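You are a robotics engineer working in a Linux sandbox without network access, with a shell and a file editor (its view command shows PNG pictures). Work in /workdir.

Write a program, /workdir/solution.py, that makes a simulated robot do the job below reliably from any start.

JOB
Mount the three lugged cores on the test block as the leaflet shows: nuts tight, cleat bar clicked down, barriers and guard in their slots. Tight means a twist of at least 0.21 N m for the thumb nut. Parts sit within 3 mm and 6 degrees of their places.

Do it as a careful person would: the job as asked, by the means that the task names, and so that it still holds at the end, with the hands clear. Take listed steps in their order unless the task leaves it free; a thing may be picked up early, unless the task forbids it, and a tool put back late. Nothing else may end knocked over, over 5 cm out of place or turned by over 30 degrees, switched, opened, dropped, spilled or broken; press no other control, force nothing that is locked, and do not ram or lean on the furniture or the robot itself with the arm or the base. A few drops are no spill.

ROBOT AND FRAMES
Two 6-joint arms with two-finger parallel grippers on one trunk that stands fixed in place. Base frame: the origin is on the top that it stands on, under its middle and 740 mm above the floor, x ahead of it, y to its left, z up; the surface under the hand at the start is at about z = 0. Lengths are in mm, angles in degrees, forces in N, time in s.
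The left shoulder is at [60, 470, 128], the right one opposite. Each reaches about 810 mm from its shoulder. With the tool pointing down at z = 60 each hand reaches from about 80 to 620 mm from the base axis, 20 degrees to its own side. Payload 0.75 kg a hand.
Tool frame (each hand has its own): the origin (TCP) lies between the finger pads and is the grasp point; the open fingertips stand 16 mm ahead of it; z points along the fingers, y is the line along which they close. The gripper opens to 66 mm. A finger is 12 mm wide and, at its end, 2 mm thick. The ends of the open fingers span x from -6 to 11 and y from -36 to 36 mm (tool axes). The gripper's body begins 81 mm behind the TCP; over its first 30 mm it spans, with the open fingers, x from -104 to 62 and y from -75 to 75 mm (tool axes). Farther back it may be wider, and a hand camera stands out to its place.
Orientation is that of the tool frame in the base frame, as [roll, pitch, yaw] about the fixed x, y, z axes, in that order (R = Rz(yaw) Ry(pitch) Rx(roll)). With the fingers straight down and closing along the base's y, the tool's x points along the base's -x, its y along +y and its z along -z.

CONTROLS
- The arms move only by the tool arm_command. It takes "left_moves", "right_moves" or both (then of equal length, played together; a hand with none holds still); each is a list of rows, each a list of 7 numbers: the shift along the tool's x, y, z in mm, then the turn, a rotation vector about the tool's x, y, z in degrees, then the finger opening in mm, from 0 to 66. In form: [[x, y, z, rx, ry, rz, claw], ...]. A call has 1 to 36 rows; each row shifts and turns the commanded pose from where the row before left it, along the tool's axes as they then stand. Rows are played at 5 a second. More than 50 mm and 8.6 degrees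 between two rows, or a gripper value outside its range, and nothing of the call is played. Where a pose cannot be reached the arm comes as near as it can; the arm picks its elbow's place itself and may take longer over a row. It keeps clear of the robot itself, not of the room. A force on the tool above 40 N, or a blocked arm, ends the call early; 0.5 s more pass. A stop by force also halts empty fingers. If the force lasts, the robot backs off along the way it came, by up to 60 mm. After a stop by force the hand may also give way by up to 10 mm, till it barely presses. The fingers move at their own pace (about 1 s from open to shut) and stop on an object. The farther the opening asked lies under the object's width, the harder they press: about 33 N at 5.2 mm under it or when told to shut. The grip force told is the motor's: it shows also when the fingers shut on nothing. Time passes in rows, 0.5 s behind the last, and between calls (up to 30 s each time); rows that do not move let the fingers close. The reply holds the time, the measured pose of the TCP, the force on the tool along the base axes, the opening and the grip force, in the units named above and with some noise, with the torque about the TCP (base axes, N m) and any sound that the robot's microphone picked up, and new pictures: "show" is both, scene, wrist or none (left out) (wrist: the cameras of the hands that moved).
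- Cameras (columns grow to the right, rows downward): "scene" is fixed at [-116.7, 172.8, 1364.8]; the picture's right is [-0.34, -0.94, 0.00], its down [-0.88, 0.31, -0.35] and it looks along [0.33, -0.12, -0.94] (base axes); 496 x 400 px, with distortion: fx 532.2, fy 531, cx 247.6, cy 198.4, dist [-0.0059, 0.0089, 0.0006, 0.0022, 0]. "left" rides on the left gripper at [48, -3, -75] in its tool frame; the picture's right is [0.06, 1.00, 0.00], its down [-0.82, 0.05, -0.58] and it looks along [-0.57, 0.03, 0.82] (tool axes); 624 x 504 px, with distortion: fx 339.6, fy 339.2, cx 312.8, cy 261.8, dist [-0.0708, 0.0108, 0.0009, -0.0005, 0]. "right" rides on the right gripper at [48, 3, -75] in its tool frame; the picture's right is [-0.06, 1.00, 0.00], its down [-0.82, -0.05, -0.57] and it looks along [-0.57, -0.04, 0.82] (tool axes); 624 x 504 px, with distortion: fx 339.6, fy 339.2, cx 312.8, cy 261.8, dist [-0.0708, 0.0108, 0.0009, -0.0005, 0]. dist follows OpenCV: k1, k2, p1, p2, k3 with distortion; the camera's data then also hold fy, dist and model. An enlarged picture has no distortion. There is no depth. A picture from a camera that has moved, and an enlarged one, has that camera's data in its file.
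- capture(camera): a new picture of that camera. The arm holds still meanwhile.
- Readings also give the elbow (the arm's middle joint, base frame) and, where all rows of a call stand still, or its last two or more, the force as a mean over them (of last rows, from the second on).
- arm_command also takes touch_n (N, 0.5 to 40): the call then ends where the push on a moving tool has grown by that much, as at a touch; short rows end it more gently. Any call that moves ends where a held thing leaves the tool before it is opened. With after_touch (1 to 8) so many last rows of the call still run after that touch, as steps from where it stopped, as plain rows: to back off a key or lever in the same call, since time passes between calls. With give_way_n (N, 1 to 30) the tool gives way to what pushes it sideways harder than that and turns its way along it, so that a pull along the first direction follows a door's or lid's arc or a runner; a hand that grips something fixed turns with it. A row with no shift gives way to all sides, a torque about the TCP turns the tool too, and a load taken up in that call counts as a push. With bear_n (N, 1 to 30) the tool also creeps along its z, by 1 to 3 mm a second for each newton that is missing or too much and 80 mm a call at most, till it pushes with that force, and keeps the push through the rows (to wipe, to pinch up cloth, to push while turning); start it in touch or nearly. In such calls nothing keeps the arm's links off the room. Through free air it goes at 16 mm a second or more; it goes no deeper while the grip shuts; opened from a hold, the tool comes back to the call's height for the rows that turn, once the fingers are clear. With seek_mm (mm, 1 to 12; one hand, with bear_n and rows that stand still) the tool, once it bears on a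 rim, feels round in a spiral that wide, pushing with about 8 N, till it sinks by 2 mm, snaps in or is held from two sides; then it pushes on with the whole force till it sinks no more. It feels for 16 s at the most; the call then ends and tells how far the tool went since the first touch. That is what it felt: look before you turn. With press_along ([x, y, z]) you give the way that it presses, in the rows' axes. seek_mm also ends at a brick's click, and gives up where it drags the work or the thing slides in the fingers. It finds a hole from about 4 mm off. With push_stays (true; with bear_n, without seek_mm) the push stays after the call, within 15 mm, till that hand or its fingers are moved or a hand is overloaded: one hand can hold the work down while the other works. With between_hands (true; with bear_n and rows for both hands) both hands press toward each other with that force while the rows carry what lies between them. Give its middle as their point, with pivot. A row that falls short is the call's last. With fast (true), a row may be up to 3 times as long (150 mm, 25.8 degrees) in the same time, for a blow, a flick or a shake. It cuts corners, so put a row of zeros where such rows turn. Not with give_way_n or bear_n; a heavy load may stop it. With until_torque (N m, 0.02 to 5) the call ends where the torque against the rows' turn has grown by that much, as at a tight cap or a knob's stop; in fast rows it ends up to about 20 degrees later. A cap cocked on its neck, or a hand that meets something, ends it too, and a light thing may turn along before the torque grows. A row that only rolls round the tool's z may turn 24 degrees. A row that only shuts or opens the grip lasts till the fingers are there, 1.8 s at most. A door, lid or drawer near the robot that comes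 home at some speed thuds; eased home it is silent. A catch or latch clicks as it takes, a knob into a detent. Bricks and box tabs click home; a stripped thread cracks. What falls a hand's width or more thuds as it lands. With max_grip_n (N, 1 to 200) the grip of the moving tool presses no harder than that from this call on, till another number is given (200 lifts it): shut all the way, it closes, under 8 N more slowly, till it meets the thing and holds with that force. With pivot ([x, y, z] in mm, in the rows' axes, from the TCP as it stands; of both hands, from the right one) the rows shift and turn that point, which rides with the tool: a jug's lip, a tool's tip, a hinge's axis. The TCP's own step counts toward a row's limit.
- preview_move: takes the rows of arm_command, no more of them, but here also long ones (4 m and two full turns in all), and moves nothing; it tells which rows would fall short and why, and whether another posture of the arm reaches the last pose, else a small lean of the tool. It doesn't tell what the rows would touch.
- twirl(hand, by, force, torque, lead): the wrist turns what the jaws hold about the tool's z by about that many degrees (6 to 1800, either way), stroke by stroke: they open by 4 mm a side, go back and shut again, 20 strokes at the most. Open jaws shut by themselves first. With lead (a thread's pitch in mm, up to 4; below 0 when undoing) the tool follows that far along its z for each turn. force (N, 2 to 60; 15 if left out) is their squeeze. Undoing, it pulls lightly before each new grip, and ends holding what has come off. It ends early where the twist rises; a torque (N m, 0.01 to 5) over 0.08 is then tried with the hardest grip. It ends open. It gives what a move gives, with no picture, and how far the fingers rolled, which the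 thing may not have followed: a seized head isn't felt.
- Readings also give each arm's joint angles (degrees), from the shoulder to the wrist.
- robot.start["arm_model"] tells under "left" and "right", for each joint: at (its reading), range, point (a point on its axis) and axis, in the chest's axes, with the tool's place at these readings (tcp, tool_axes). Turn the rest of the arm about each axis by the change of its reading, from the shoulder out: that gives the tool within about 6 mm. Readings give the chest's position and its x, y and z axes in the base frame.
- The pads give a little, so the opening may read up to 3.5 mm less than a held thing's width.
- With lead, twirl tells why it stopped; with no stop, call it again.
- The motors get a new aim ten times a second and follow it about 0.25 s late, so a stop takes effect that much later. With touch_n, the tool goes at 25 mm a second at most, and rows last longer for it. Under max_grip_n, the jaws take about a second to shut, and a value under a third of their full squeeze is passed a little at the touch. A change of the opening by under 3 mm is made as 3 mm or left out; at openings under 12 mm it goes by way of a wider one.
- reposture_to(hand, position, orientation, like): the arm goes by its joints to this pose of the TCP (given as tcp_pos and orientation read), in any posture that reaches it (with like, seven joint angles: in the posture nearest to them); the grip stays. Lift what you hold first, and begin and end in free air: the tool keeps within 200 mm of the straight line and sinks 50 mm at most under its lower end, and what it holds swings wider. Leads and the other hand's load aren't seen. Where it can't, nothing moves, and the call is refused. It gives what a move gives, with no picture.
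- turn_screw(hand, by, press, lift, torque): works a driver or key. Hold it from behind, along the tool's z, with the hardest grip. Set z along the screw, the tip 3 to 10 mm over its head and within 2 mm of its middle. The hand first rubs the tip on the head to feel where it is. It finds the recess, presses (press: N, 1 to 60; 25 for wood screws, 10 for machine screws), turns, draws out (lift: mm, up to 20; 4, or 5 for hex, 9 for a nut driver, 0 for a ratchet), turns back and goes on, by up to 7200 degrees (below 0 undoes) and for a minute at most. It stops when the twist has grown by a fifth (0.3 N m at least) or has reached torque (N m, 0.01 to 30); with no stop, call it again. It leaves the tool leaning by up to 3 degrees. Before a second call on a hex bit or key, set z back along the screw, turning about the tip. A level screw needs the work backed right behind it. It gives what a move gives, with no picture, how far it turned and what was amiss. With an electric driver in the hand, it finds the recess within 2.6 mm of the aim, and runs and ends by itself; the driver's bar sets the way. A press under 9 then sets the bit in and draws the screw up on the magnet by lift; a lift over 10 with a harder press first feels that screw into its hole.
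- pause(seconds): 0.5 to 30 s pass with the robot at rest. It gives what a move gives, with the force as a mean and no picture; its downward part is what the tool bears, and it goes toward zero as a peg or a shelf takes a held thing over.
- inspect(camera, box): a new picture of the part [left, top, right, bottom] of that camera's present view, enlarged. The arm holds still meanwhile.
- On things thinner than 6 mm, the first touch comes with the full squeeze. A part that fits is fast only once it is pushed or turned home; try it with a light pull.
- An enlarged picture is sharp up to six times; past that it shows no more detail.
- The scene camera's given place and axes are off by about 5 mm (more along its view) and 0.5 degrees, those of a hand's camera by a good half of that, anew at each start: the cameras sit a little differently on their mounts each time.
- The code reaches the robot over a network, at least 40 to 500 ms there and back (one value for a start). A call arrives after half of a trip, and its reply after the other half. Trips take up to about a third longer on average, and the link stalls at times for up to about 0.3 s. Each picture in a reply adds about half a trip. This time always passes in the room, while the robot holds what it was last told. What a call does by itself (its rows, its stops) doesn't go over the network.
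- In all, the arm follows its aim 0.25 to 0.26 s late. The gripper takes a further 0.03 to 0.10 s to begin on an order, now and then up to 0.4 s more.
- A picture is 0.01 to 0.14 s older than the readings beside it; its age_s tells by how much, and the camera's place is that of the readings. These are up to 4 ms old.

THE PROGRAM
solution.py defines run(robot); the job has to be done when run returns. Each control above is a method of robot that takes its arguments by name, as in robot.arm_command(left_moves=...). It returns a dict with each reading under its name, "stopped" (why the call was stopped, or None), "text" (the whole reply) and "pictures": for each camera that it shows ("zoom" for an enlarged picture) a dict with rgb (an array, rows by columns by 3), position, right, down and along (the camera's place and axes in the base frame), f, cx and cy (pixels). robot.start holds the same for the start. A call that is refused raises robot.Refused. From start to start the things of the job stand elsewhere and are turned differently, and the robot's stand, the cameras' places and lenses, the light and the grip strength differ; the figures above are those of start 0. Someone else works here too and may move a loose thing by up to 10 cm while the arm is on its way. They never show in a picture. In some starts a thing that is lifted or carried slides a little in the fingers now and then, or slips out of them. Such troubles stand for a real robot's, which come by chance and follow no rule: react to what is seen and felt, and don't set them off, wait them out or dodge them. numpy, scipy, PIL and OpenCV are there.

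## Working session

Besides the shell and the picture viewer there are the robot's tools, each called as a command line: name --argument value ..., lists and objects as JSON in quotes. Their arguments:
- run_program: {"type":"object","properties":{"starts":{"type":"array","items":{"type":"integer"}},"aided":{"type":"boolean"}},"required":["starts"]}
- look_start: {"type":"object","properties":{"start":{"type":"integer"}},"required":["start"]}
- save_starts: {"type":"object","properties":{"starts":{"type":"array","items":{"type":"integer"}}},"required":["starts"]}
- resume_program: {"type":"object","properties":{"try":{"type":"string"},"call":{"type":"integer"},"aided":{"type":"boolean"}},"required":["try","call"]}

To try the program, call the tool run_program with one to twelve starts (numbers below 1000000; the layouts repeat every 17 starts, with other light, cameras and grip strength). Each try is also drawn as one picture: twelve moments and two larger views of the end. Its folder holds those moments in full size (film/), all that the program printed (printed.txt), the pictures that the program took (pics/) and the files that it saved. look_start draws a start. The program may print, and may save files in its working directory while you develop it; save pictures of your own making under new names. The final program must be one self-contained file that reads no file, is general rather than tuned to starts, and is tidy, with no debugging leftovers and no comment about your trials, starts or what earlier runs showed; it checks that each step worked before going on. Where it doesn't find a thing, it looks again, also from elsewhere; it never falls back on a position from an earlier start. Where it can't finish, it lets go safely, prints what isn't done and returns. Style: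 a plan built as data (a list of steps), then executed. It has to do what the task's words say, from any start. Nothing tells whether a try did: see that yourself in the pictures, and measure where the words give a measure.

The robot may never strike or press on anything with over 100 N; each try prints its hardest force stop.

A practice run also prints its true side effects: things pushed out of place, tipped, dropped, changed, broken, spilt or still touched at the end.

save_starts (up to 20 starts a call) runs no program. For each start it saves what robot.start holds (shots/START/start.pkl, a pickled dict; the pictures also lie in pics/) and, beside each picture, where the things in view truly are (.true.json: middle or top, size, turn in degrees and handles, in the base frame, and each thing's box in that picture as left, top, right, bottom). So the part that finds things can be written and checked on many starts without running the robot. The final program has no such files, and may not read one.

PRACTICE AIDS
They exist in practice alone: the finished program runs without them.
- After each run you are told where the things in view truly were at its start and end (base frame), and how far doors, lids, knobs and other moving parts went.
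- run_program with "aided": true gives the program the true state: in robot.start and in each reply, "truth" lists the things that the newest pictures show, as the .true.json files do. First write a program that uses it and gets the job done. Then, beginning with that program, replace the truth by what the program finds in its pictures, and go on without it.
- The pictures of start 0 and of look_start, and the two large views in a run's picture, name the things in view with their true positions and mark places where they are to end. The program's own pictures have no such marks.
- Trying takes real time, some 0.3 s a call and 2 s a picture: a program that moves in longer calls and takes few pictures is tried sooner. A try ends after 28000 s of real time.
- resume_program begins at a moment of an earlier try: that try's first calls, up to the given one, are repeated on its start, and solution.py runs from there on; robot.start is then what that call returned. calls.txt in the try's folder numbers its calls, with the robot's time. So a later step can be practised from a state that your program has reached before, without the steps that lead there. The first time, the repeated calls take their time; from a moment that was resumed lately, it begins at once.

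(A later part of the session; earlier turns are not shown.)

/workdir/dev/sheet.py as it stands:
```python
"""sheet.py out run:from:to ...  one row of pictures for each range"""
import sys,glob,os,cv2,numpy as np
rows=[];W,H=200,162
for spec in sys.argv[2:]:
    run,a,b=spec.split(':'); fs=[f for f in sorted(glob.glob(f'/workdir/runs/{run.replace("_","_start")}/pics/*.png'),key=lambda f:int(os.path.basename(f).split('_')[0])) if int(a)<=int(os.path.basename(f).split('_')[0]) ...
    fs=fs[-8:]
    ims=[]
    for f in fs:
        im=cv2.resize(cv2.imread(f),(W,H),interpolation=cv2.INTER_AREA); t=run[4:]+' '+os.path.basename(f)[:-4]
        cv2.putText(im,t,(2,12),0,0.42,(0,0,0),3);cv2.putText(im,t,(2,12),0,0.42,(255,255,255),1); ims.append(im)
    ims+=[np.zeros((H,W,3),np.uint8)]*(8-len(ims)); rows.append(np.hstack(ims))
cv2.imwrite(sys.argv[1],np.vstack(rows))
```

```bash
cd /workdir && cp dev/solution_076.py solution.py && md5sum solution.py && grep -n "PICK\|TROUBLE\|CHECK" runs/077_start3043/log.txt | cut -c1-200; cat src/j_handling.py
```

```text
f85e60e1a75c458a9f53aaa7bbe0192d  solution.py
15:[57 297] PICK guard left grasp (3.0 0.0 93.0 0.0 180.0 0.0) cost 0.0 0.4 open 38 38 (331.5 480.6 0.0 | 0.2 t0.0) -> (490.0 160.0 0.0 | -90.0 t0.0) 
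33:[91 365] PICK red core left grasp (0.0 1.0 20.0 -127.3 127.3 0.0) cost 0.0 0.1 open 40 40 (345.8 423.5 0.0 | -129.6 t0.0) -> (313.7 76.2 32.0 | -89.8 t0.0) 
50:[127 422]  CHECK red core (-0.5 0.8 0.2 -0.1 -0.2 -0.1) 66 76
# ------------------------------------------------------------------------------------- handling

JUST_GRIPPED = sureness((0.8, 0.5, 0.6), (1.2, 2, 1.2))
SLID = sureness((10, 0.6, 10), (2, 25, 2))
FROM_ASIDE = sureness((2.5, 0.2, 2), (0.15, 6, 0.15))
NUDGES = (0, 0, 1.8, -1.8, 3.5, -3.5)
SLIDES = [shift(x, 0, z + 10) @ turn(1, pitch) @ shift(z=-10)
          for x, z, pitch in grid((-9, -4, 0, 4, 9), (0, 5), (-30, -18, -8, 0, 8, 18, 30))]


def misplacement(kind, pose, place):
    """By how many mm the part's middle, and by how many degrees the part, is off a place."""
    pose = kind.nearest_turn(pose, place)
    return np.linalg.norm(apply(pose, kind.middle) - apply(place, kind.middle)), gap(pose, place)[1]


def not_below(pose, place):
    """A part can't sink into what it stands on, whatever was measured."""
    return shift(z=max(place[2, 3] - pose[2, 3], 0)) @ pose


class Carry:
    """Takes a part along one leg of its route.

    The hand's own camera follows how the part sits in the fingers. Where that isn't enough, the
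    other hand's camera measures the part against the block, and the difference is kept as a bias.
    """

    def __init__(self, bench, part, leg):
        self.bench, self.part, self.kind = bench, part, part.kind
        self.leg, self.hand, self.grasp = leg, leg.hand, leg.grasp
        self.place = self.on_block = None
        self.bias, self.usual_share = np.eye(4), 1.0
        self.edge_on = self.kind is BARRIER and self.grasp.width < 6

    def run(self):
        try:
            self.pick_up()
            self.set_down(self.leg.drop.place)
        except Trouble:
            self.part.failed_holds.append((self.hand, self.grasp))
            self.part.doubtful = True
            self.put_back()
            raise
        finally:
            if self.part.pose is None and not self.hand.held:
                self.part.fallen, self.part.last_seen = True, self.hand.tool[:3, 3] * (1, 1, 0)
            self.let_go()

    @property
    def hold(self):
        return self.hand.held[1] @ self.bias

    @property
    def pose(self):
        return self.hand.tool @ self.hold

    @property
    def height(self):
        return self.hand.tool[2, 3] - self.tool_at(0)[2, 3]

    # Picking up

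    def pick_up(self):
        hand, place, opening = self.hand, self.leg.pick.place, self.leg.pick.opening
        hand.opening = OPEN
        self.bench.travel(hand, shift(z=LIFT) @ place @ self.grasp.pose)
        place = self.sight_part(place, (12, 8, 5, 3, 2))
        clear = self.height_with_room(place @ self.grasp.pose, opening)
        hand.glide(shift(z=clear + 8) @ place @ self.grasp.pose)
        place = self.sight_part(place, (6, 4, 3, 2))
        tool, hand.opening = place @ self.grasp.pose, opening
        hand.glide(shift(z=clear) @ tool, 5)
        hand.settle(shift(z=clear) @ tool, within=0.7, degrees=1.5)
        to_the_table = self.part.fallen and height_over_table(tool, opening) < 2
        if not hand.lower_to(tool[2, 3] - 1.5 * to_the_table):
            raise Trouble(f"the fingers met something on the way to the {self.kind.name}")
        hand.grip(0)
        if not -4.5 < hand.width - self.grasp.width < 2.5 or hand.width < 1.2:
            raise Trouble(f"the fingers didn't close on the {self.kind.name}")
        off = between(hand.tool, tool) * ((1, 0, 1, 0, 1, 0) if self.edge_on else (1, 0, 1, 1, 1, 1))
        hand.held, self.part.pose = (self.part, to_pose(off) @ inverse(self.grasp.pose)), None
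        if not (hand.rise(self.kind.entry + 4, 4) and hand.rise(LIFT - self.kind.entry - 4)):
            raise Trouble(f"the {self.kind.name} didn't come up")
        self.sight_hold(hand.look(), fresh=True)

    def height_with_room(self, tool, opening):
        """How far above a grasp the fingers have room to be lined up."""
        obstacles, boxes = self.bench.obstacles(), gripper_boxes(round(opening))
        heights = np.arange(self.kind.clear, LIFT - 8, 5)
        return next((z for z in heights if clearance(solids([(shift(z=z) @ tool, boxes)]), obstacles) > 7), heights[-1])

    def sight_part(self, place, reaches):
        """Where the part lies, as seen from just above; if it has moved, the route is given up."""
        part, kind = self.part, self.kind
        prior = seen_from(ON_TABLE, inverse(place) @ shift(*apply(place, kind.middle)))
        fit = fit_shape(kind.edges_at(place), [self.hand.look()], place, prior, reaches, self.bench.things(part))
        least_share = (0.65 if part.fallen or self.edge_on else 0.8) * kind.least_share
        if fit.share < least_share or max(misplacement(kind, fit.pose, place)) > 9:
            raise Trouble(f"the {kind.name} is no longer where it was")
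        part.pose = grounded(kind, fit.pose) if part.fallen else fit.pose
        seen = kind.nearest_turn(part.pose, place)
        return seen if tilt_of(seen) > 3 else level(*seen[:3, 3], yaw_of(seen))

    # Looking at what is held

    def fit_held(self, picture, guess, sure, reaches, usual_share=1.0):
        """Fits the part that is held; where it is met worse than usual, as if it had slid in the fingers."""
        hold, others = self.hold, self.bench.things(self.part)

        def fit_from(slide, sure, reaches):
            return fit_shape(self.kind.edges_at(guess), [picture], guess, seen_from(sure, inverse(hold)), reaches,
                             others, guess @ inverse(hold) @ slide @ hold)

        fit = fit_from(np.eye(4), sure, reaches)
        if fit.share < min(max(self.kind.least_share, 0.7), usual_share - 0.15):
            slid = max((fit_from(slide, SLID, (10, 6, 3, 2)) for slide in SLIDES), key=lambda fit: fit.merit)
            return slid if slid.share > np.clip(0.72, fit.share + 0.15, fit.share + 0.35) else fit
        return fit

    def sight_hold(self, picture, fresh=False):
        """Checks how the part sits in the fingers; once known, that changes only on clear evidence."""
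        hand = self.hand
        if self.edge_on:
            return
        guess = hand.tool @ hand.held[1]
        fit = self.fit_held(picture, guess, JUST_GRIPPED, (12, 8, 5, 3, 2) if fresh else (4, 3, 2), self.usual_share)
        if fresh:
            self.usual_share = fit.share
        if fit.share < 0.4 and not self.part.fallen:
            raise Trouble(f"the {self.kind.name} isn't in the fingers as it should be")
        if fit.share >= 0.4 and (fresh or fit.pixels_from(guess) > 0.8):
            hand.held = self.part, inverse(hand.tool) @ fit.pose

    def sight_both(self):
        """Measures the hold, and the place as this hand's camera sees it; a fallen part is just put on the table."""
        if self.part.fallen and self.on_block is None:
            return
        picture = self.hand.look()
        self.sight_hold(picture)
        if self.on_block is not None:
            self.place = self.bench.block_in(picture, (self.kind.shape, self.pose)) @ self.on_block

    def sight_from_aside(self):
        picture = self.bench.view_beside(self.hand, apply(self.pose, self.kind.middle))
        if picture is None:
            return
        guess = self.pose
        if self.on_block is not None:
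            block = self.bench.block_in(picture, (self.kind.shape, guess))
            guess = block @ self.on_block @ inverse(self.place) @ guess
        fit = self.fit_held(picture, guess, FROM_ASIDE, (14, 10, 6, 4, 3, 2))
        if self.kind.accepts(fit):
            self.bias = self.bias @ inverse(guess) @ fit.pose

    # Putting down

    def tool_at(self, height):
        """The tool's pose that has the part so high above its place."""
        return shift(z=height) @ self.place @ inverse(self.hold)

    def aim_at(self, place):
        on_block = inverse(self.bench.block) @ place
        self.place, self.on_block = place, on_block if np.all(abs(on_block[:2, 3]) < (130, 95)) else None

    def set_down(self, place):
        """Lowers the part into a place; where it misses a slot, it is tried a little to either side."""
        hand = self.hand
        self.aim_at(place)
        entry = self.kind.entry if self.kind.shape.heights(place)[0] > 9 or self.on_block is not None else 0
        slotted = entry > 0 and self.kind in (GUARD, BARRIER)
        self.bench.travel(hand, self.tool_at(LIFT))
        self.sight_both()
        for misses, nudge in enumerate(NUDGES):
            if slotted and nudge:
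                self.aim_at(place @ shift(x=nudge))
            hand.glide(self.tool_at(entry + 16), 5)
            self.sight_both()
            if slotted and (self.edge_on or self.kind is GUARD) or misses and entry > 5:
                self.sight_from_aside()
            if self.go_in(entry):
                return
            hand.back_off(entry + 22 - self.height)
        raise Trouble(f"the {self.kind.name} doesn't go into its place")

    def go_in(self, entry):
        """Lines the part up just above where it meets the block, and lowers it; tells if it is home."""
        hand = self.hand
        hand.glide(self.tool_at(entry + 7), 5)
        self.sight_both()
        if entry:
            hand.settle(self.tool_at(entry + 4.5), apply(self.hold, self.kind.lead), degrees=self.kind.yaw_play)
        if entry > 5:
            hand.sink(self.height - entry + 5)
            if self.height > entry - 2.5:
                hand.sink(3)
            if self.height > entry - 2:
                return False
        hand.lower_to(self.tool_at(-0.5)[2, 3], push=16)
        if self.kind is BAR and entry:
            return self.height < entry / 2 and self.click_down()
        self.sight_both()
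        short = np.clip(self.height, -2, 3 if entry > 12 else 1.5)
        mm, degrees = misplacement(self.kind, shift(z=-short) @ self.pose, self.place)
        return (mm < self.kind.play and degrees < 4) or (not entry and mm < 10)

    def click_down(self):
        """Presses ever harder, until the catches are heard to take the part into its place, and eases off."""
        clicked = any("snap" in self.hand.press(newtons)["text"] for newtons in (18, 22, 26, 30, 30))
        if "snap" in self.hand.press(1)["text"] or clicked:
            self.bias = self.bias @ inverse(self.pose) @ self.place
            return True
        return False

    def put_back(self):
        """Brings a part that is still held to where it came from, or else down onto what is under it."""
        try:
            if self.hand.held:
                self.set_down(self.leg.pick.place)
        except Trouble:
            if self.hand.held:
                self.hand.rise(-self.pose[2, 3], 3, touch_n=12)

    def let_go(self):
        """Where one finger lies under the part, they open only a little and draw out, or it would roll off."""
        hand = self.hand
        if hand.held:
            self.part.pose, hand.held = not_below(self.pose, self.place), None
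        if hand.opening == 0 and abs(hand.tool[2, 1]) > 0.3:
            hand.grip(min(hand.width + 5, OPEN))
            hand.slide(-12 * hand.tool[:3, 2])
        elif hand.opening == 0:
            hand.grip(min(self.leg.pick.opening, self.leg.drop.opening))
        hand.back_off()
```

run_program --starts '[4024,4025,4026,4027,4028,4029,4030,4031,4032,4033,4034,4035]'

```text
start 4024: the program ran to its end; ended at 1794 s after 697 calls; force stops 0; side effects: none; picture: runs/078_start4024/film.png
truly, at the start (base frame, mm): lugged core middle [131.0, 214.0, 9.0], turned -77.0 degrees; lugged core middle [257.0, 433.0, 9.0], turned 37.0 degrees; lugged core middle [368.0, 437.0, 9.0], turned 5.0 degrees; phase barrier middle [215.0, -203.0, 42.0], turned -61.0 degrees; phase barrier middle [244.0, -255.0, 42.0], turned -61.0 degrees; terminal guard middle [481.0, 299.0, 47.0], turned -75.0 degrees; thumb nut middle [398.0, -324.0, 9.0], turned 111.0 degrees; thumb nut middle [413.0, -131.0, 9.0], turned -28.0 degrees; thumb nut middle [276.0, -395.0, 9.0], turned 149.0 degrees; cleat bar middle [462.0, -271.0, 12.0], turned -79.0 degrees; slotted plywood holder middle [230.0, -229.0, 13.0], turned -61.0 degrees; leaflet middle [671.0, 152.0, 133.0], turned -86.0 degrees
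truly, at the end (base frame, mm): lugged core middle [307.0, 50.0, 41.0], turned -90.0 degrees; lugged core middle [307.0, -26.0, 41.0], turned -90.0 degrees; lugged core middle [307.0, 125.0, 41.0], turned -90.0 degrees; phase barrier middle [370.0, 87.0, 42.0], turned 90.0 degrees; phase barrier middle [370.0, 12.0, 42.0], turned 90.0 degrees; terminal guard middle [370.0, 49.0, 59.0], turned -90.0 degrees; thumb nut middle [370.0, 50.0, 45.0], turned -104.0 degrees; thumb nut middle [370.0, 125.0, 45.0], turned -134.0 degrees; thumb nut middle [370.0, -25.0, 45.0], turned 125.0 degrees; cleat bar middle [265.0, 50.0, 63.0], turned -90.0 degrees; slotted plywood holder middle [230.0, -229.0, 13.0], turned -61.0 degrees

start 4025: the program ran to its end; ended at 2774 s after 946 calls; force stops 0; side effects: none; picture: runs/078_start4025/film.png
truly, at the start (base frame, mm): lugged core middle [389.0, 177.0, 9.0], turned -105.0 degrees; lugged core middle [488.0, 36.0, 9.0], turned -13.0 degrees; lugged core middle [253.0, 458.0, 9.0], turned 62.0 degrees; phase barrier middle [378.0, -210.0, 42.0], turned -95.0 degrees; phase barrier middle [373.0, -269.0, 42.0], turned -95.0 degrees; terminal guard middle [477.0, 410.0, 47.0], turned -47.0 degrees; thumb nut middle [268.0, 177.0, 9.0], turned -64.0 degrees; thumb nut middle [261.0, -269.0, 9.0], turned -146.0 degrees; thumb nut middle [200.0, -399.0, 9.0], turned 43.0 degrees; cleat bar middle [536.0, -330.0, 12.0], turned -40.0 degrees; slotted plywood holder middle [375.0, -239.0, 13.0], turned -95.0 degrees; leaflet middle [675.0, 12.0, 133.0], turned -88.0 degrees
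truly, at the end (base frame, mm): lugged core middle [307.0, 0.0, 41.0], turned -91.0 degrees; lugged core middle [307.0, -75.0, 41.0], turned -90.0 degrees; phase barrier middle [370.0, 38.0, 42.0], turned 90.0 degrees; phase barrier middle [369.0, -38.0, 42.0], turned -90.0 degrees; terminal guard middle [370.0, -1.0, 59.0], turned -90.0 degrees; thumb nut middle [370.0, 0.0, 45.0], turned 170.0 degrees; thumb nut middle [370.0, -75.0, 45.0], turned 178.0 degrees; cleat bar middle [265.0, 0.0, 63.0], turned 90.0 degrees; slotted plywood holder middle [375.0, -239.0, 13.0], turned -95.0 degrees

start 4026: the program ran to its end; ended at 2006 s after 695 calls; force stops 0; side effects: none; picture: runs/078_start4026/film.png
truly, at the start (base frame, mm): lugged core middle [122.0, 139.0, 9.0], turned -13.0 degrees; lugged core middle [486.0, 531.0, 9.0], turned 77.0 degrees; lugged core middle [241.0, 406.0, 9.0], turned -84.0 degrees; phase barrier middle [375.0, -49.0, 42.0], turned -112.0 degrees; phase barrier middle [353.0, -105.0, 42.0], turned -112.0 degrees; terminal guard middle [464.0, 269.0, 47.0], turned 100.0 degrees; thumb nut middle [510.0, -32.0, 9.0], turned -99.0 degrees; thumb nut middle [332.0, -227.0, 9.0], turned 77.0 degrees; thumb nut middle [132.0, -175.0, 9.0], turned -173.0 degrees; cleat bar middle [557.0, -247.0, 12.0], turned 60.0 degrees; slotted plywood holder middle [364.0, -77.0, 13.0], turned -112.0 degrees; leaflet middle [657.0, 195.0, 133.0], turned -90.0 degrees
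truly, at the end (base frame, mm): lugged core middle [308.0, 150.0, 41.0], turned -90.0 degrees; lugged core middle [307.0, 76.0, 41.0], turned -90.0 degrees; lugged core middle [308.0, 226.0, 41.0], turned -90.0 degrees; phase barrier middle [370.0, 188.0, 42.0], turned 90.0 degrees; phase barrier middle [370.0, 113.0, 42.0], turned -90.0 degrees; terminal guard middle [371.0, 150.0, 59.0], turned 90.0 degrees; thumb nut middle [370.0, 225.0, 45.0], turned -87.0 degrees; thumb nut middle [370.0, 150.0, 45.0], turned 142.0 degrees; thumb nut middle [370.0, 75.0, 45.0], turned -49.0 degrees; cleat bar middle [265.0, 150.0, 63.0], turned 90.0 degrees

start 4027: the program ran to its end; ended at 1773 s after 677 calls; force stops 0; side effects: none; picture: runs/078_start4027/film.png
truly, at the start (base frame, mm): lugged core middle [488.0, 52.0, 9.0], turned -27.0 degrees; lugged core middle [355.0, 245.0, 9.0], turned 129.0 degrees; lugged core middle [189.0, 300.0, 9.0], turned 67.0 degrees; phase barrier middle [355.0, -284.0, 42.0], turned -114.0 degrees; phase barrier middle [331.0, -339.0, 42.0], turned -114.0 degrees; terminal guard middle [489.0, 349.0, 47.0], turned 91.0 degrees; thumb nut middle [325.0, -177.0, 9.0], turned 97.0 degrees; thumb nut middle [220.0, -301.0, 9.0], turned 156.0 degrees; thumb nut middle [244.0, -195.0, 9.0], turned -116.0 degrees; cleat bar middle [499.0, -201.0, 12.0], turned -109.0 degrees; slotted plywood holder middle [343.0, -311.0, 13.0], turned -114.0 degrees; leaflet middle [677.0, -11.0, 133.0], turned -87.0 degrees
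truly, at the end (base frame, mm): lugged core middle [307.0, 0.0, 41.0], turned -89.0 degrees; lugged core middle [308.0, -75.0, 41.0], turned -90.0 degrees; lugged core middle [308.0, 75.0, 41.0], turned -90.0 degrees; phase barrier middle [370.0, 37.0, 42.0], turned 90.0 degrees; phase barrier middle [370.0, -38.0, 42.0], turned -90.0 degrees; terminal guard middle [370.0, 0.0, 59.0], turned 90.0 degrees; thumb nut middle [370.0, 75.0, 45.0], turned -166.0 degrees; thumb nut middle [370.0, -75.0, 45.0], turned 106.0 degrees; thumb nut middle [370.0, 0.0, 45.0], turned -169.0 degrees; cleat bar middle [265.0, 0.0, 63.0], turned -90.0 degrees; slotted plywood holder middle [343.0, -310.0, 13.0], turned -114.0 degrees

start 4028: the program ran to its end; ended at 2037 s after 718 calls; force stops 0; side effects: none; picture: runs/078_start4028/film.png
truly, at the start (base frame, mm): lugged core middle [325.0, 160.0, 9.0], turned 130.0 degrees; lugged core middle [80.0, -73.0, 9.0], turned -173.0 degrees; lugged core middle [296.0, 312.0, 9.0], turned -76.0 degrees; phase barrier middle [300.0, -307.0, 42.0], turned -99.0 degrees; phase barrier middle [291.0, -367.0, 42.0], turned -99.0 degrees; terminal guard middle [441.0, 237.0, 47.0], turned 90.0 degrees; thumb nut middle [467.0, -145.0, 9.0], turned 28.0 degrees; thumb nut middle [146.0, -329.0, 9.0], turned -71.0 degrees; thumb nut middle [570.0, -342.0, 9.0], turned -105.0 degrees; cleat bar middle [472.0, -294.0, 12.0], turned 76.0 degrees; slotted plywood holder middle [296.0, -337.0, 13.0], turned -99.0 degrees; leaflet middle [653.0, -97.0, 133.0], turned -90.0 degrees
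truly, at the end (base frame, mm): lugged core middle [307.0, -100.0, 41.0], turned -90.0 degrees; lugged core middle [306.0, -175.0, 41.0], turned -90.0 degrees; lugged core middle [307.0, -24.0, 41.0], turned -90.0 degrees; phase barrier middle [370.0, -62.0, 42.0], turned -90.0 degrees; phase barrier middle [370.0, -137.0, 42.0], turned -90.0 degrees; terminal guard middle [370.0, -100.0, 59.0], turned 90.0 degrees; thumb nut middle [370.0, -25.0, 45.0], turned 28.0 degrees; thumb nut middle [370.0, -175.0, 45.0], turned -158.0 degrees; thumb nut middle [370.0, -100.0, 45.0], turned 143.0 degrees; cleat bar middle [265.0, -100.0, 63.0], turned 90.0 degrees; slotted plywood holder middle [296.0, -336.0, 13.0], turned -99.0 degrees

start 4029: the program ran to its end; ended at 1997 s after 763 calls; force stops 0; side effects: none; picture: runs/078_start4029/film.png
truly, at the start (base frame, mm): lugged core middle [351.0, 230.0, 9.0], turned -73.0 degrees; lugged core middle [132.0, 240.0, 9.0], turned -168.0 degrees; lugged core middle [364.0, 359.0, 9.0], turned -110.0 degrees; phase barrier middle [362.0, -231.0, 42.0], turned -66.0 degrees; phase barrier middle [387.0, -285.0, 42.0], turned -66.0 degrees; terminal guard middle [326.0, 19.0, 47.0], turned -170.0 degrees; thumb nut middle [470.0, -98.0, 9.0], turned -129.0 degrees; thumb nut middle [316.0, -426.0, 9.0], turned -156.0 degrees; thumb nut middle [130.0, -335.0, 9.0], turned -39.0 degrees; cleat bar middle [480.0, -241.0, 12.0], turned 83.0 degrees; slotted plywood holder middle [374.0, -258.0, 13.0], turned -66.0 degrees; leaflet middle [674.0, 36.0, 133.0], turned -90.0 degrees
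truly, at the end (base frame, mm): lugged core middle [307.0, 0.0, 41.0], turned -90.0 degrees; lugged core middle [306.0, -76.0, 41.0], turned -90.0 degrees; lugged core middle [307.0, 76.0, 41.0], turned -90.0 degrees; phase barrier middle [369.0, 38.0, 42.0], turned 90.0 degrees; phase barrier middle [369.0, -38.0, 42.0], turned -90.0 degrees; terminal guard middle [370.0, 1.0, 59.0], turned 90.0 degrees; thumb nut middle [370.0, 75.0, 45.0], turned 146.0 degrees; thumb nut middle [370.0, -75.0, 45.0], turned 125.0 degrees; thumb nut middle [370.0, 0.0, 45.0], turned 56.0 degrees; cleat bar middle [265.0, 0.0, 63.0], turned 90.0 degrees; slotted plywood holder middle [374.0, -258.0, 13.0], turned -66.0 degrees

start 4030: the program ran to its end; ended at 1750 s after 699 calls; force stops 0; side effects: none; picture: runs/078_start4030/film.png
truly, at the start (base frame, mm): lugged core middle [102.0, 179.0, 9.0], turned -82.0 degrees; lugged core middle [292.0, 276.0, 9.0], turned -86.0 degrees; lugged core middle [121.0, 293.0, 9.0], turned -63.0 degrees; phase barrier middle [278.0, -183.0, 42.0], turned -88.0 degrees; phase barrier middle [279.0, -243.0, 42.0], turned -88.0 degrees; terminal guard middle [423.0, 463.0, 47.0], turned 59.0 degrees; thumb nut middle [467.0, 117.0, 9.0], turned -100.0 degrees; thumb nut middle [427.0, -89.0, 9.0], turned 95.0 degrees; thumb nut middle [201.0, -169.0, 9.0], turned 95.0 degrees; cleat bar middle [461.0, -264.0, 12.0], turned 173.0 degrees; slotted plywood holder middle [278.0, -213.0, 13.0], turned -88.0 degrees; leaflet middle [620.0, 109.0, 133.0], turned -89.0 degrees
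truly, at the end (base frame, mm): lugged core middle [257.0, 51.0, 41.0], turned -90.0 degrees; lugged core middle [257.0, -24.0, 41.0], turned -90.0 degrees; lugged core middle [258.0, 125.0, 41.0], turned -90.0 degrees; phase barrier middle [321.0, 87.0, 42.0], turned 90.0 degrees; phase barrier middle [320.0, 12.0, 42.0], turned -90.0 degrees; terminal guard middle [321.0, 50.0, 59.0], turned -90.0 degrees; thumb nut middle [320.0, 125.0, 45.0], turned 10.0 degrees; thumb nut middle [320.0, 50.0, 45.0], turned 47.0 degrees; thumb nut middle [320.0, -25.0, 45.0], turned 88.0 degrees; cleat bar middle [215.0, 50.0, 63.0], turned -90.0 degrees; slotted plywood holder middle [278.0, -215.0, 13.0], turned -88.0 degrees

start 4031: the program ran to its end; ended at 1711 s after 725 calls; force stops 0; side effects: none; picture: runs/078_start4031/film.png
truly, at the start (base frame, mm): lugged core middle [127.0, 154.0, 9.0], turned -88.0 degrees; lugged core middle [375.0, 256.0, 9.0], turned -90.0 degrees; lugged core middle [330.0, 444.0, 9.0], turned -110.0 degrees; phase barrier middle [346.0, -190.0, 42.0], turned -92.0 degrees; phase barrier middle [343.0, -250.0, 42.0], turned -92.0 degrees; terminal guard middle [588.0, 395.0, 47.0], turned -141.0 degrees; thumb nut middle [315.0, -120.0, 9.0], turned 155.0 degrees; thumb nut middle [302.0, -317.0, 9.0], turned -147.0 degrees; thumb nut middle [230.0, -318.0, 9.0], turned 112.0 degrees; cleat bar middle [444.0, -233.0, 12.0], turned 94.0 degrees; slotted plywood holder middle [345.0, -220.0, 13.0], turned -92.0 degrees; leaflet middle [670.0, 36.0, 133.0], turned -89.0 degrees
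truly, at the end (base frame, mm): lugged core middle [308.0, 50.0, 41.0], turned -90.0 degrees; lugged core middle [307.0, -26.0, 41.0], turned -90.0 degrees; lugged core middle [308.0, 125.0, 41.0], turned -90.0 degrees; phase barrier middle [370.0, 87.0, 42.0], turned 90.0 degrees; phase barrier middle [371.0, 13.0, 42.0], turned 90.0 degrees; terminal guard middle [370.0, 50.0, 59.0], turned 90.0 degrees; thumb nut middle [370.0, 125.0, 45.0], turned -143.0 degrees; thumb nut middle [370.0, 50.0, 45.0], turned 100.0 degrees; thumb nut middle [370.0, -25.0, 45.0], turned 70.0 degrees; cleat bar middle [265.0, 50.0, 63.0], turned 90.0 degrees; slotted plywood holder middle [345.0, -218.0, 13.0], turned -94.0 degrees

start 4032: the program ran to its end; ended at 1894 s after 736 calls; force stops 0; side effects: none; picture: runs/078_start4032/film.png
truly, at the start (base frame, mm): lugged core middle [388.0, -152.0, 9.0], turned -145.0 degrees; lugged core middle [235.0, -220.0, 9.0], turned 60.0 degrees; lugged core middle [226.0, -390.0, 9.0], turned -2.0 degrees; phase barrier middle [66.0, 258.0, 42.0], turned 87.0 degrees; phase barrier middle [70.0, 318.0, 42.0], turned 87.0 degrees; terminal guard middle [15.0, -216.0, 47.0], turned 92.0 degrees; thumb nut middle [320.0, -25.0, 9.0], turned -76.0 degrees; thumb nut middle [27.0, 117.0, 9.0], turned -46.0 degrees; thumb nut middle [354.0, 378.0, 9.0], turned -34.0 degrees; cleat bar middle [420.0, 206.0, 12.0], turned -91.0 degrees; slotted plywood holder middle [68.0, 288.0, 13.0], turned 87.0 degrees
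truly, at the end (base frame, mm): lugged core middle [193.0, -1.0, 41.0], turned 90.0 degrees; lugged core middle [192.0, 75.0, 41.0], turned 89.0 degrees; lugged core middle [192.0, -75.0, 41.0], turned 90.0 degrees; phase barrier middle [131.0, -37.0, 42.0], turned 90.0 degrees; phase barrier middle [130.0, 37.0, 42.0], turned 90.0 degrees; terminal guard middle [130.0, 0.0, 59.0], turned 90.0 degrees; thumb nut middle [130.0, -75.0, 45.0], turned -84.0 degrees; thumb nut middle [130.0, 0.0, 45.0], turned -80.0 degrees; thumb nut middle [130.0, 75.0, 45.0], turned -13.0 degrees; cleat bar middle [235.0, 0.0, 63.0], turned -90.0 degrees; slotted plywood holder middle [68.0, 288.0, 13.0], turned 87.0 degrees

start 4033: the program ran to its end; ended at 1988 s after 772 calls; force stops 0; side effects: none; picture: runs/078_start4033/film.png
truly, at the start (base frame, mm): lugged core middle [256.0, 338.0, 9.0], turned 23.0 degrees; lugged core middle [384.0, 333.0, 9.0], turned -174.0 degrees; lugged core middle [464.0, -25.0, 9.0], turned -7.0 degrees; phase barrier middle [315.0, -196.0, 42.0], turned -100.0 degrees; phase barrier middle [304.0, -255.0, 42.0], turned -100.0 degrees; terminal guard middle [464.0, 375.0, 47.0], turned 91.0 degrees; thumb nut middle [174.0, 6.0, 9.0], turned -63.0 degrees; thumb nut middle [203.0, -264.0, 9.0], turned -3.0 degrees; thumb nut middle [575.0, -252.0, 9.0], turned 14.0 degrees; cleat bar middle [443.0, -231.0, 12.0], turned -93.0 degrees; slotted plywood holder middle [309.0, -226.0, 13.0], turned -100.0 degrees; leaflet middle [639.0, 108.0, 133.0], turned -89.0 degrees
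truly, at the end (base frame, mm): lugged core middle [308.0, 0.0, 41.0], turned -90.0 degrees; lugged core middle [306.0, -76.0, 41.0], turned -90.0 degrees; lugged core middle [307.0, 76.0, 41.0], turned -90.0 degrees; phase barrier middle [369.0, 38.0, 42.0], turned 90.0 degrees; phase barrier middle [370.0, -37.0, 42.0], turned -90.0 degrees; terminal guard middle [371.0, -1.0, 59.0], turned -90.0 degrees; thumb nut middle [370.0, 75.0, 45.0], turned 73.0 degrees; thumb nut middle [370.0, 0.0, 45.0], turned -63.0 degrees; thumb nut middle [370.0, -75.0, 45.0], turned -17.0 degrees; cleat bar middle [265.0, 0.0, 63.0], turned -90.0 degrees; slotted plywood holder middle [309.0, -226.0, 13.0], turned -100.0 degrees

start 4034: the program ran to its end; ended at 1892 s after 731 calls; force stops 0; side effects: none; picture: runs/078_start4034/film.png
truly, at the start (base frame, mm): lugged core middle [308.0, 343.0, 9.0], turned 93.0 degrees; lugged core middle [245.0, 414.0, 9.0], turned -87.0 degrees; lugged core middle [206.0, 521.0, 9.0], turned -28.0 degrees; phase barrier middle [258.0, -72.0, 42.0], turned -77.0 degrees; phase barrier middle [271.0, -130.0, 42.0], turned -77.0 degrees; terminal guard middle [465.0, 565.0, 47.0], turned -10.0 degrees; thumb nut middle [288.0, -206.0, 9.0], turned -70.0 degrees; thumb nut middle [106.0, -94.0, 9.0], turned 140.0 degrees; thumb nut middle [176.0, -145.0, 9.0], turned 93.0 degrees; cleat bar middle [449.0, 144.0, 12.0], turned 113.0 degrees; slotted plywood holder middle [264.0, -101.0, 13.0], turned -77.0 degrees; leaflet middle [634.0, 180.0, 133.0], turned -90.0 degrees
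truly, at the end (base frame, mm): lugged core middle [257.0, 149.0, 41.0], turned -90.0 degrees; lugged core middle [257.0, 75.0, 41.0], turned -90.0 degrees; lugged core middle [257.0, 226.0, 41.0], turned -90.0 degrees; phase barrier middle [320.0, 188.0, 42.0], turned -90.0 degrees; phase barrier middle [321.0, 113.0, 42.0], turned 90.0 degrees; terminal guard middle [321.0, 149.0, 59.0], turned -90.0 degrees; thumb nut middle [320.0, 75.0, 45.0], turned 85.0 degrees; thumb nut middle [320.0, 225.0, 45.0], turned 83.0 degrees; thumb nut middle [320.0, 150.0, 45.0], turned 129.0 degrees; cleat bar middle [215.0, 150.0, 63.0], turned 90.0 degrees

start 4035: the program ran to its end; ended at 1745 s after 690 calls; force stops 0; side effects: none; picture: runs/078_start4035/film.png
truly, at the start (base frame, mm): lugged core middle [117.0, -71.0, 9.0], turned -160.0 degrees; lugged core middle [287.0, 130.0, 9.0], turned -113.0 degrees; lugged core middle [141.0, 217.0, 9.0], turned -141.0 degrees; phase barrier middle [393.0, -321.0, 42.0], turned -93.0 degrees; phase barrier middle [389.0, -380.0, 42.0], turned -93.0 degrees; terminal guard middle [485.0, 112.0, 47.0], turned 96.0 degrees; thumb nut middle [118.0, -270.0, 9.0], turned -132.0 degrees; thumb nut middle [244.0, -332.0, 9.0], turned -119.0 degrees; thumb nut middle [490.0, -160.0, 9.0], turned 18.0 degrees; cleat bar middle [336.0, -243.0, 12.0], turned 1.0 degrees; slotted plywood holder middle [391.0, -350.0, 13.0], turned -93.0 degrees
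truly, at the end (base frame, mm): lugged core middle [307.0, -101.0, 41.0], turned -90.0 degrees; lugged core middle [307.0, -174.0, 41.0], turned -90.0 degrees; lugged core middle [307.0, -26.0, 41.0], turned -90.0 degrees; phase barrier middle [369.0, -63.0, 42.0], turned -90.0 degrees; phase barrier middle [369.0, -137.0, 42.0], turned -90.0 degrees; terminal guard middle [370.0, -100.0, 59.0], turned 90.0 degrees; thumb nut middle [370.0, -175.0, 45.0], turned 150.0 degrees; thumb nut middle [370.0, -100.0, 45.0], turned -155.0 degrees; thumb nut middle [370.0, -25.0, 45.0], turned -22.0 degrees; cleat bar middle [265.0, -100.0, 63.0], turned 90.0 degrees; slotted plywood holder middle [391.0, -350.0, 13.0], turned -93.0 degrees
```

```bash
cd /workdir; for d in runs/078_start*; do echo "$d printed=$(wc -c < $d/printed.txt) scenes=$(ls $d/pics | grep -c 'scene.png') : $(ls $d/pics | grep 'scene.png' | cut -d_ -f1 | sort -n | tr '\n' ' ')"; done
```

```text
runs/078_start4024 printed=0 scenes=13 : 000 004 044 112 149 155 206 336 468 602 638 678 715 
runs/078_start4025 printed=0 scenes=13 : 000 004 068 250 285 362 421 559 698 844 885 927 963 
runs/078_start4026 printed=0 scenes=12 : 000 004 045 114 148 188 308 458 596 638 676 711 
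runs/078_start4027 printed=0 scenes=12 : 000 004 044 116 154 198 332 456 584 620 659 692 
runs/078_start4028 printed=0 scenes=13 : 000 004 049 118 158 222 376 510 620 653 688 693 732 
runs/078_start4029 printed=0 scenes=12 : 000 004 044 180 213 250 374 521 662 697 732 767 
runs/078_start4030 printed=0 scenes=12 : 000 004 044 118 158 192 315 436 608 643 685 722 
runs/078_start4031 printed=0 scenes=12 : 000 004 045 117 155 197 345 505 622 659 700 737 
runs/078_start4032 printed=0 scenes=13 : 000 004 046 121 127 177 213 359 509 642 676 714 750 
runs/078_start4033 printed=0 scenes=13 : 000 004 044 131 179 257 410 520 663 696 736 772 783 
runs/078_start4034 printed=0 scenes=14 : 000 004 044 113 153 187 313 457 465 600 635 672 677 744 
runs/078_start4035 printed=0 scenes=12 : 000 004 046 116 151 219 348 478 597 629 665 701 
```

View /workdir/runs/078_start4025/film.png

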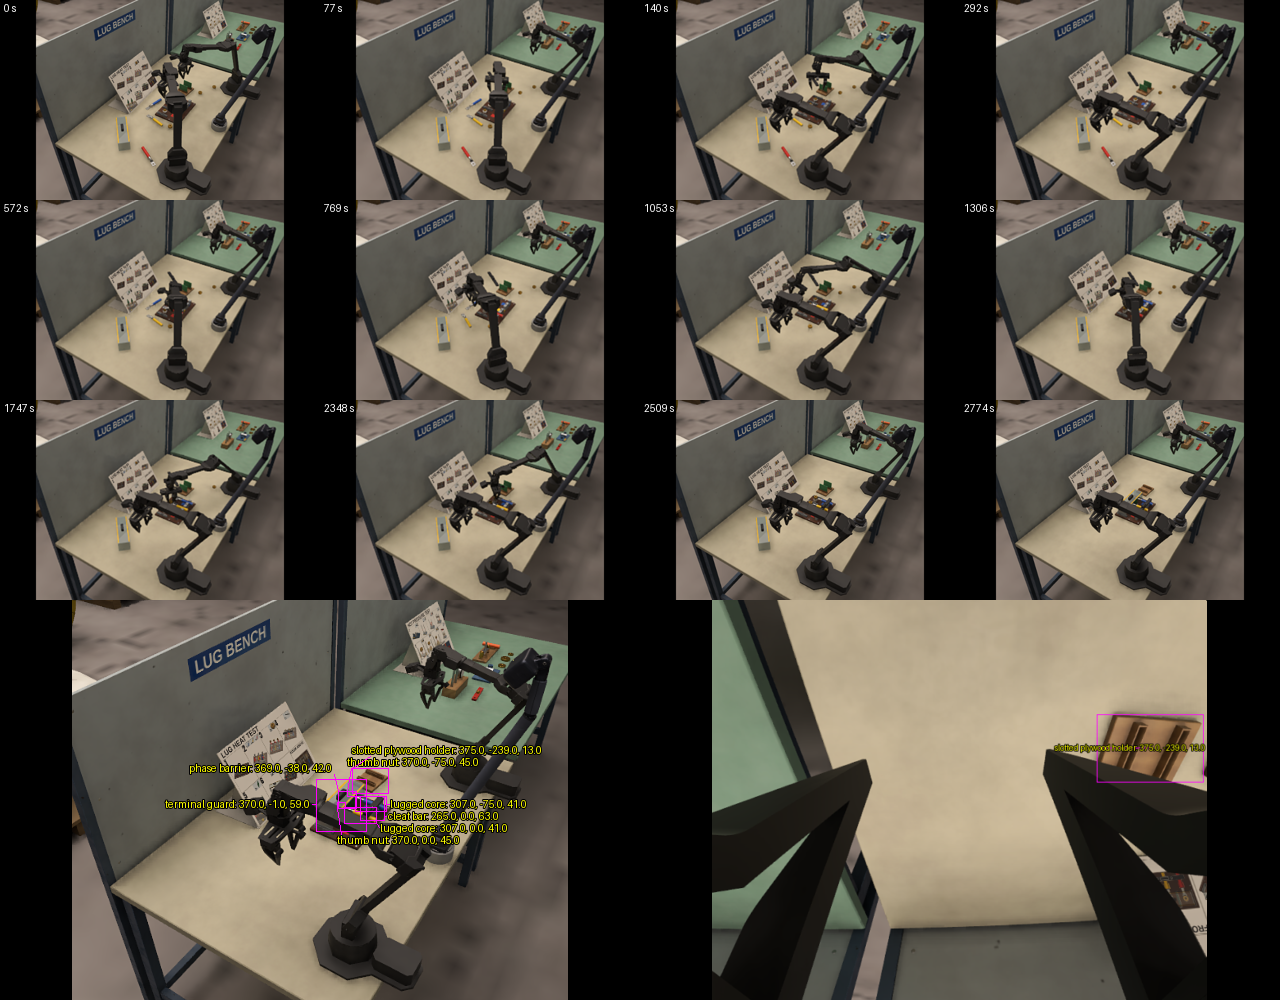

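```bash
cd /workdir && python3 dev/sheet.py v/a.png 078_4025:960:1100 078_4025:330:366 078_4024:140:160 078_4028:680:700 078_4032:112:132 078_4033:765:830 078_4033:765:790 078_4034:450:470 078_4034:665:682; ls runs/078_start4025/pics | grep png | sort -n | tail -14 | tr '\n' ' '
```

```text
961_right.png 963_scene.png 965_right.png 968_left.png 971_right.png 974_left.png 976_left.png 986_left.png 988_left.png 990_left.png 992_right.png 995_left.png 1005_left.png 1009_left.png 
```

View /workdir/v/a.png

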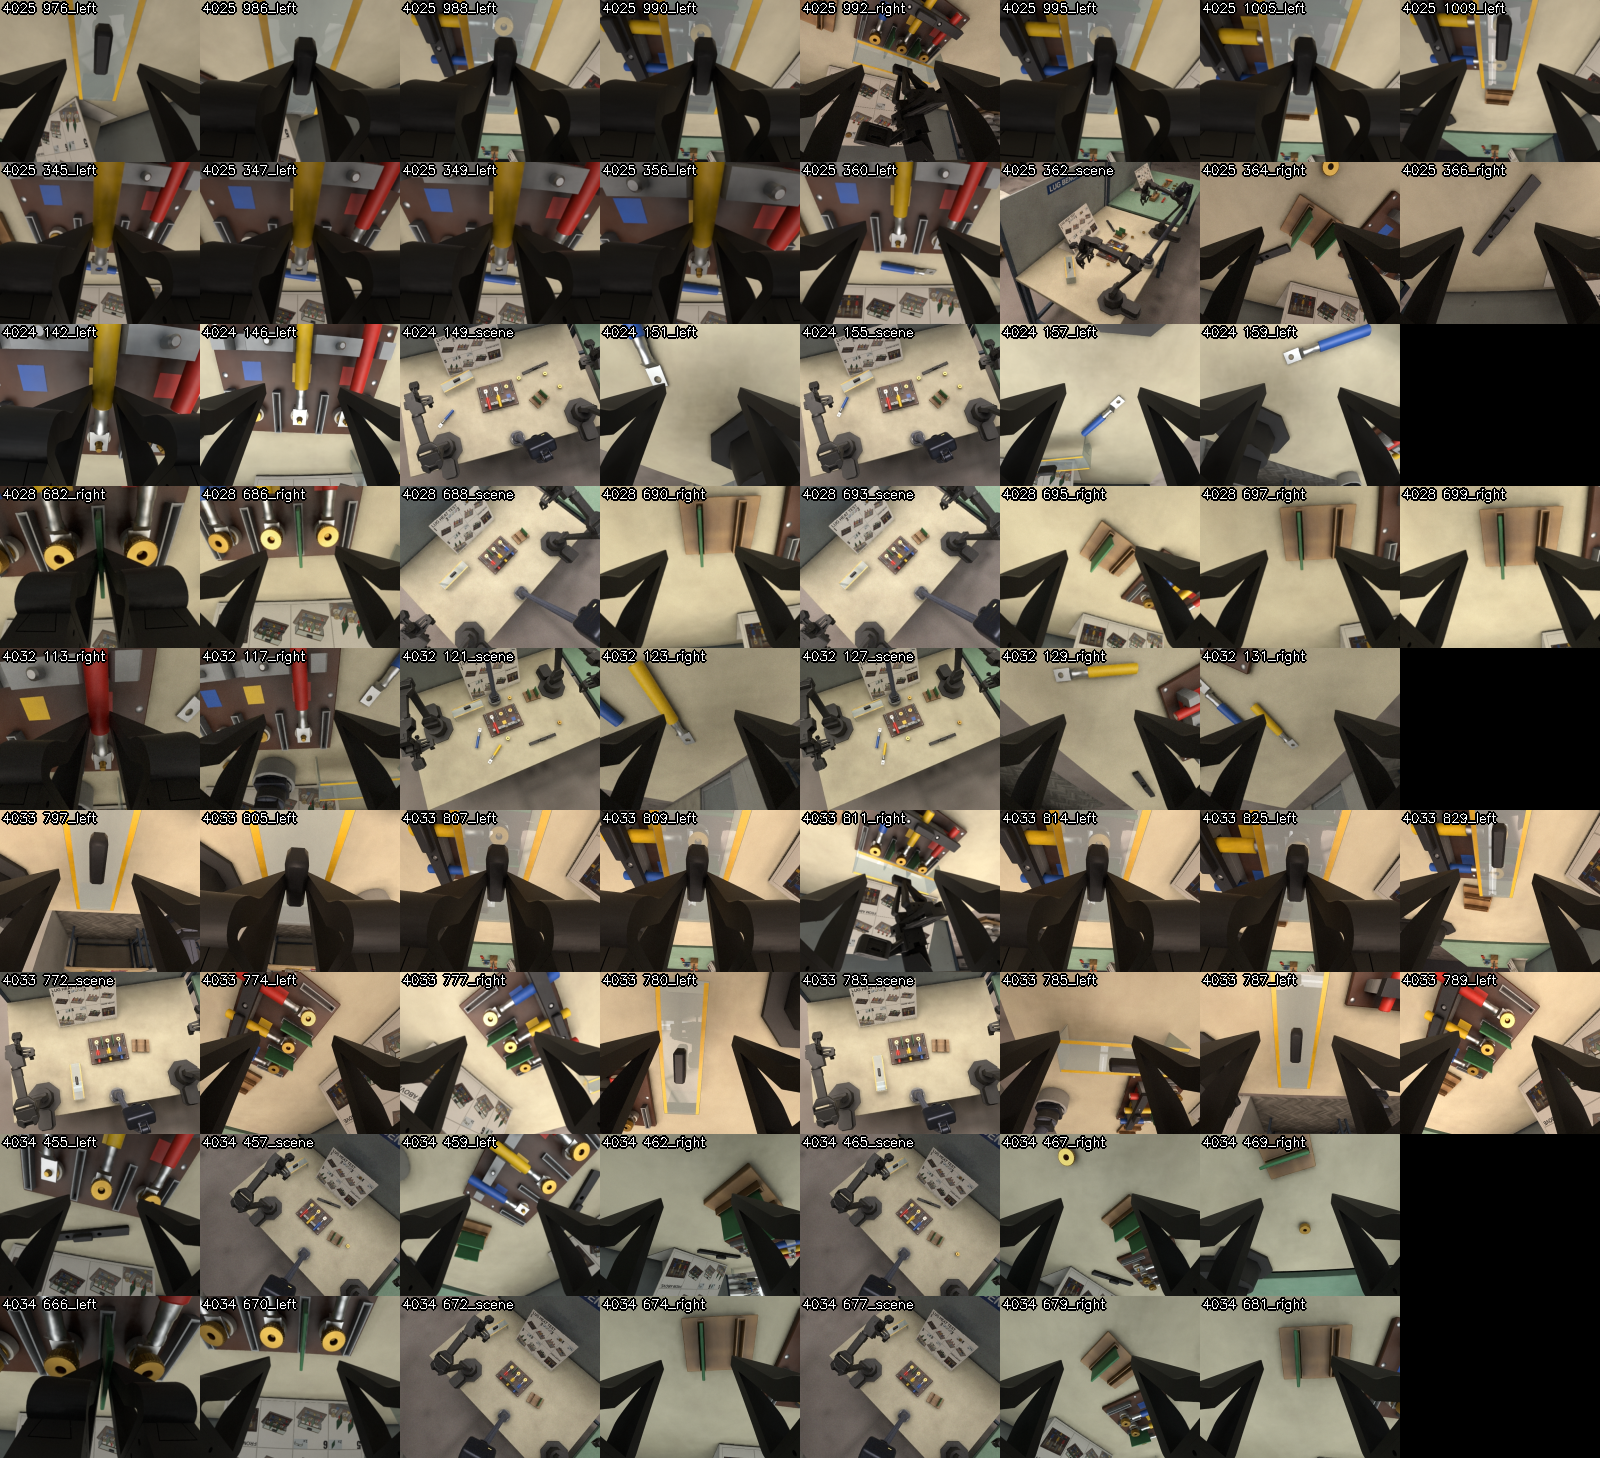

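```bash
cd /workdir && python3 dev/sheet.py v/a.png 078_4025:250:272 078_4025:272:290 078_4025:290:320 078_4025:320:345; ls runs/078_start4025/pics | grep png | sort -n | awk -F_ '$1>=248 && $1<=345' | tr '\n' ' '; echo; sed -n '84,100p' runs/076_start4021/calls.txt | cut -c1-160; ls runs/076_start4021/pics | grep png | sort -n | awk -F_ '$1>=76 && $1<=100' | tr '\n' ' '
```

```text
248_left.png 250_scene.png 252_right.png 254_right.png 257_left.png 259_left.png 263_left.png 266_right.png 268_right.png 272_right.png 274_right.png 276_right.png 278_right.png 282_left.png 285_scene.png 287_right.png 289_right.png 292_left.png 294_left.png 297_left.png 300_left.png 302_left.png 304_left.png 306_left.png 308_left.png 312_left.png 315_right.png 317_right.png 320_right.png 323_right.png 325_right.png 327_right.png 330_left.png 332_left.png 343_left.png 345_left.png 
84 252.1 s arm_command
85 252.2 s capture
86 253.9 s arm_command
87 254.1 s capture
88 255.4 s arm_command
89 257.0 s arm_command
90 258.6 s arm_command
91 260.2 s arm_command
92 262.3 s arm_command
93 263.3 s arm_command
94 264.9 s arm_command
95 266.9 s arm_command
96 269.0 s arm_command
97 269.1 s capture
98 273.5 s arm_command
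99 273.6 s capture
100 275.6 s arm_command
077_right.png 081_left.png 083_left.png 098_scene.png 100_left.png 
```

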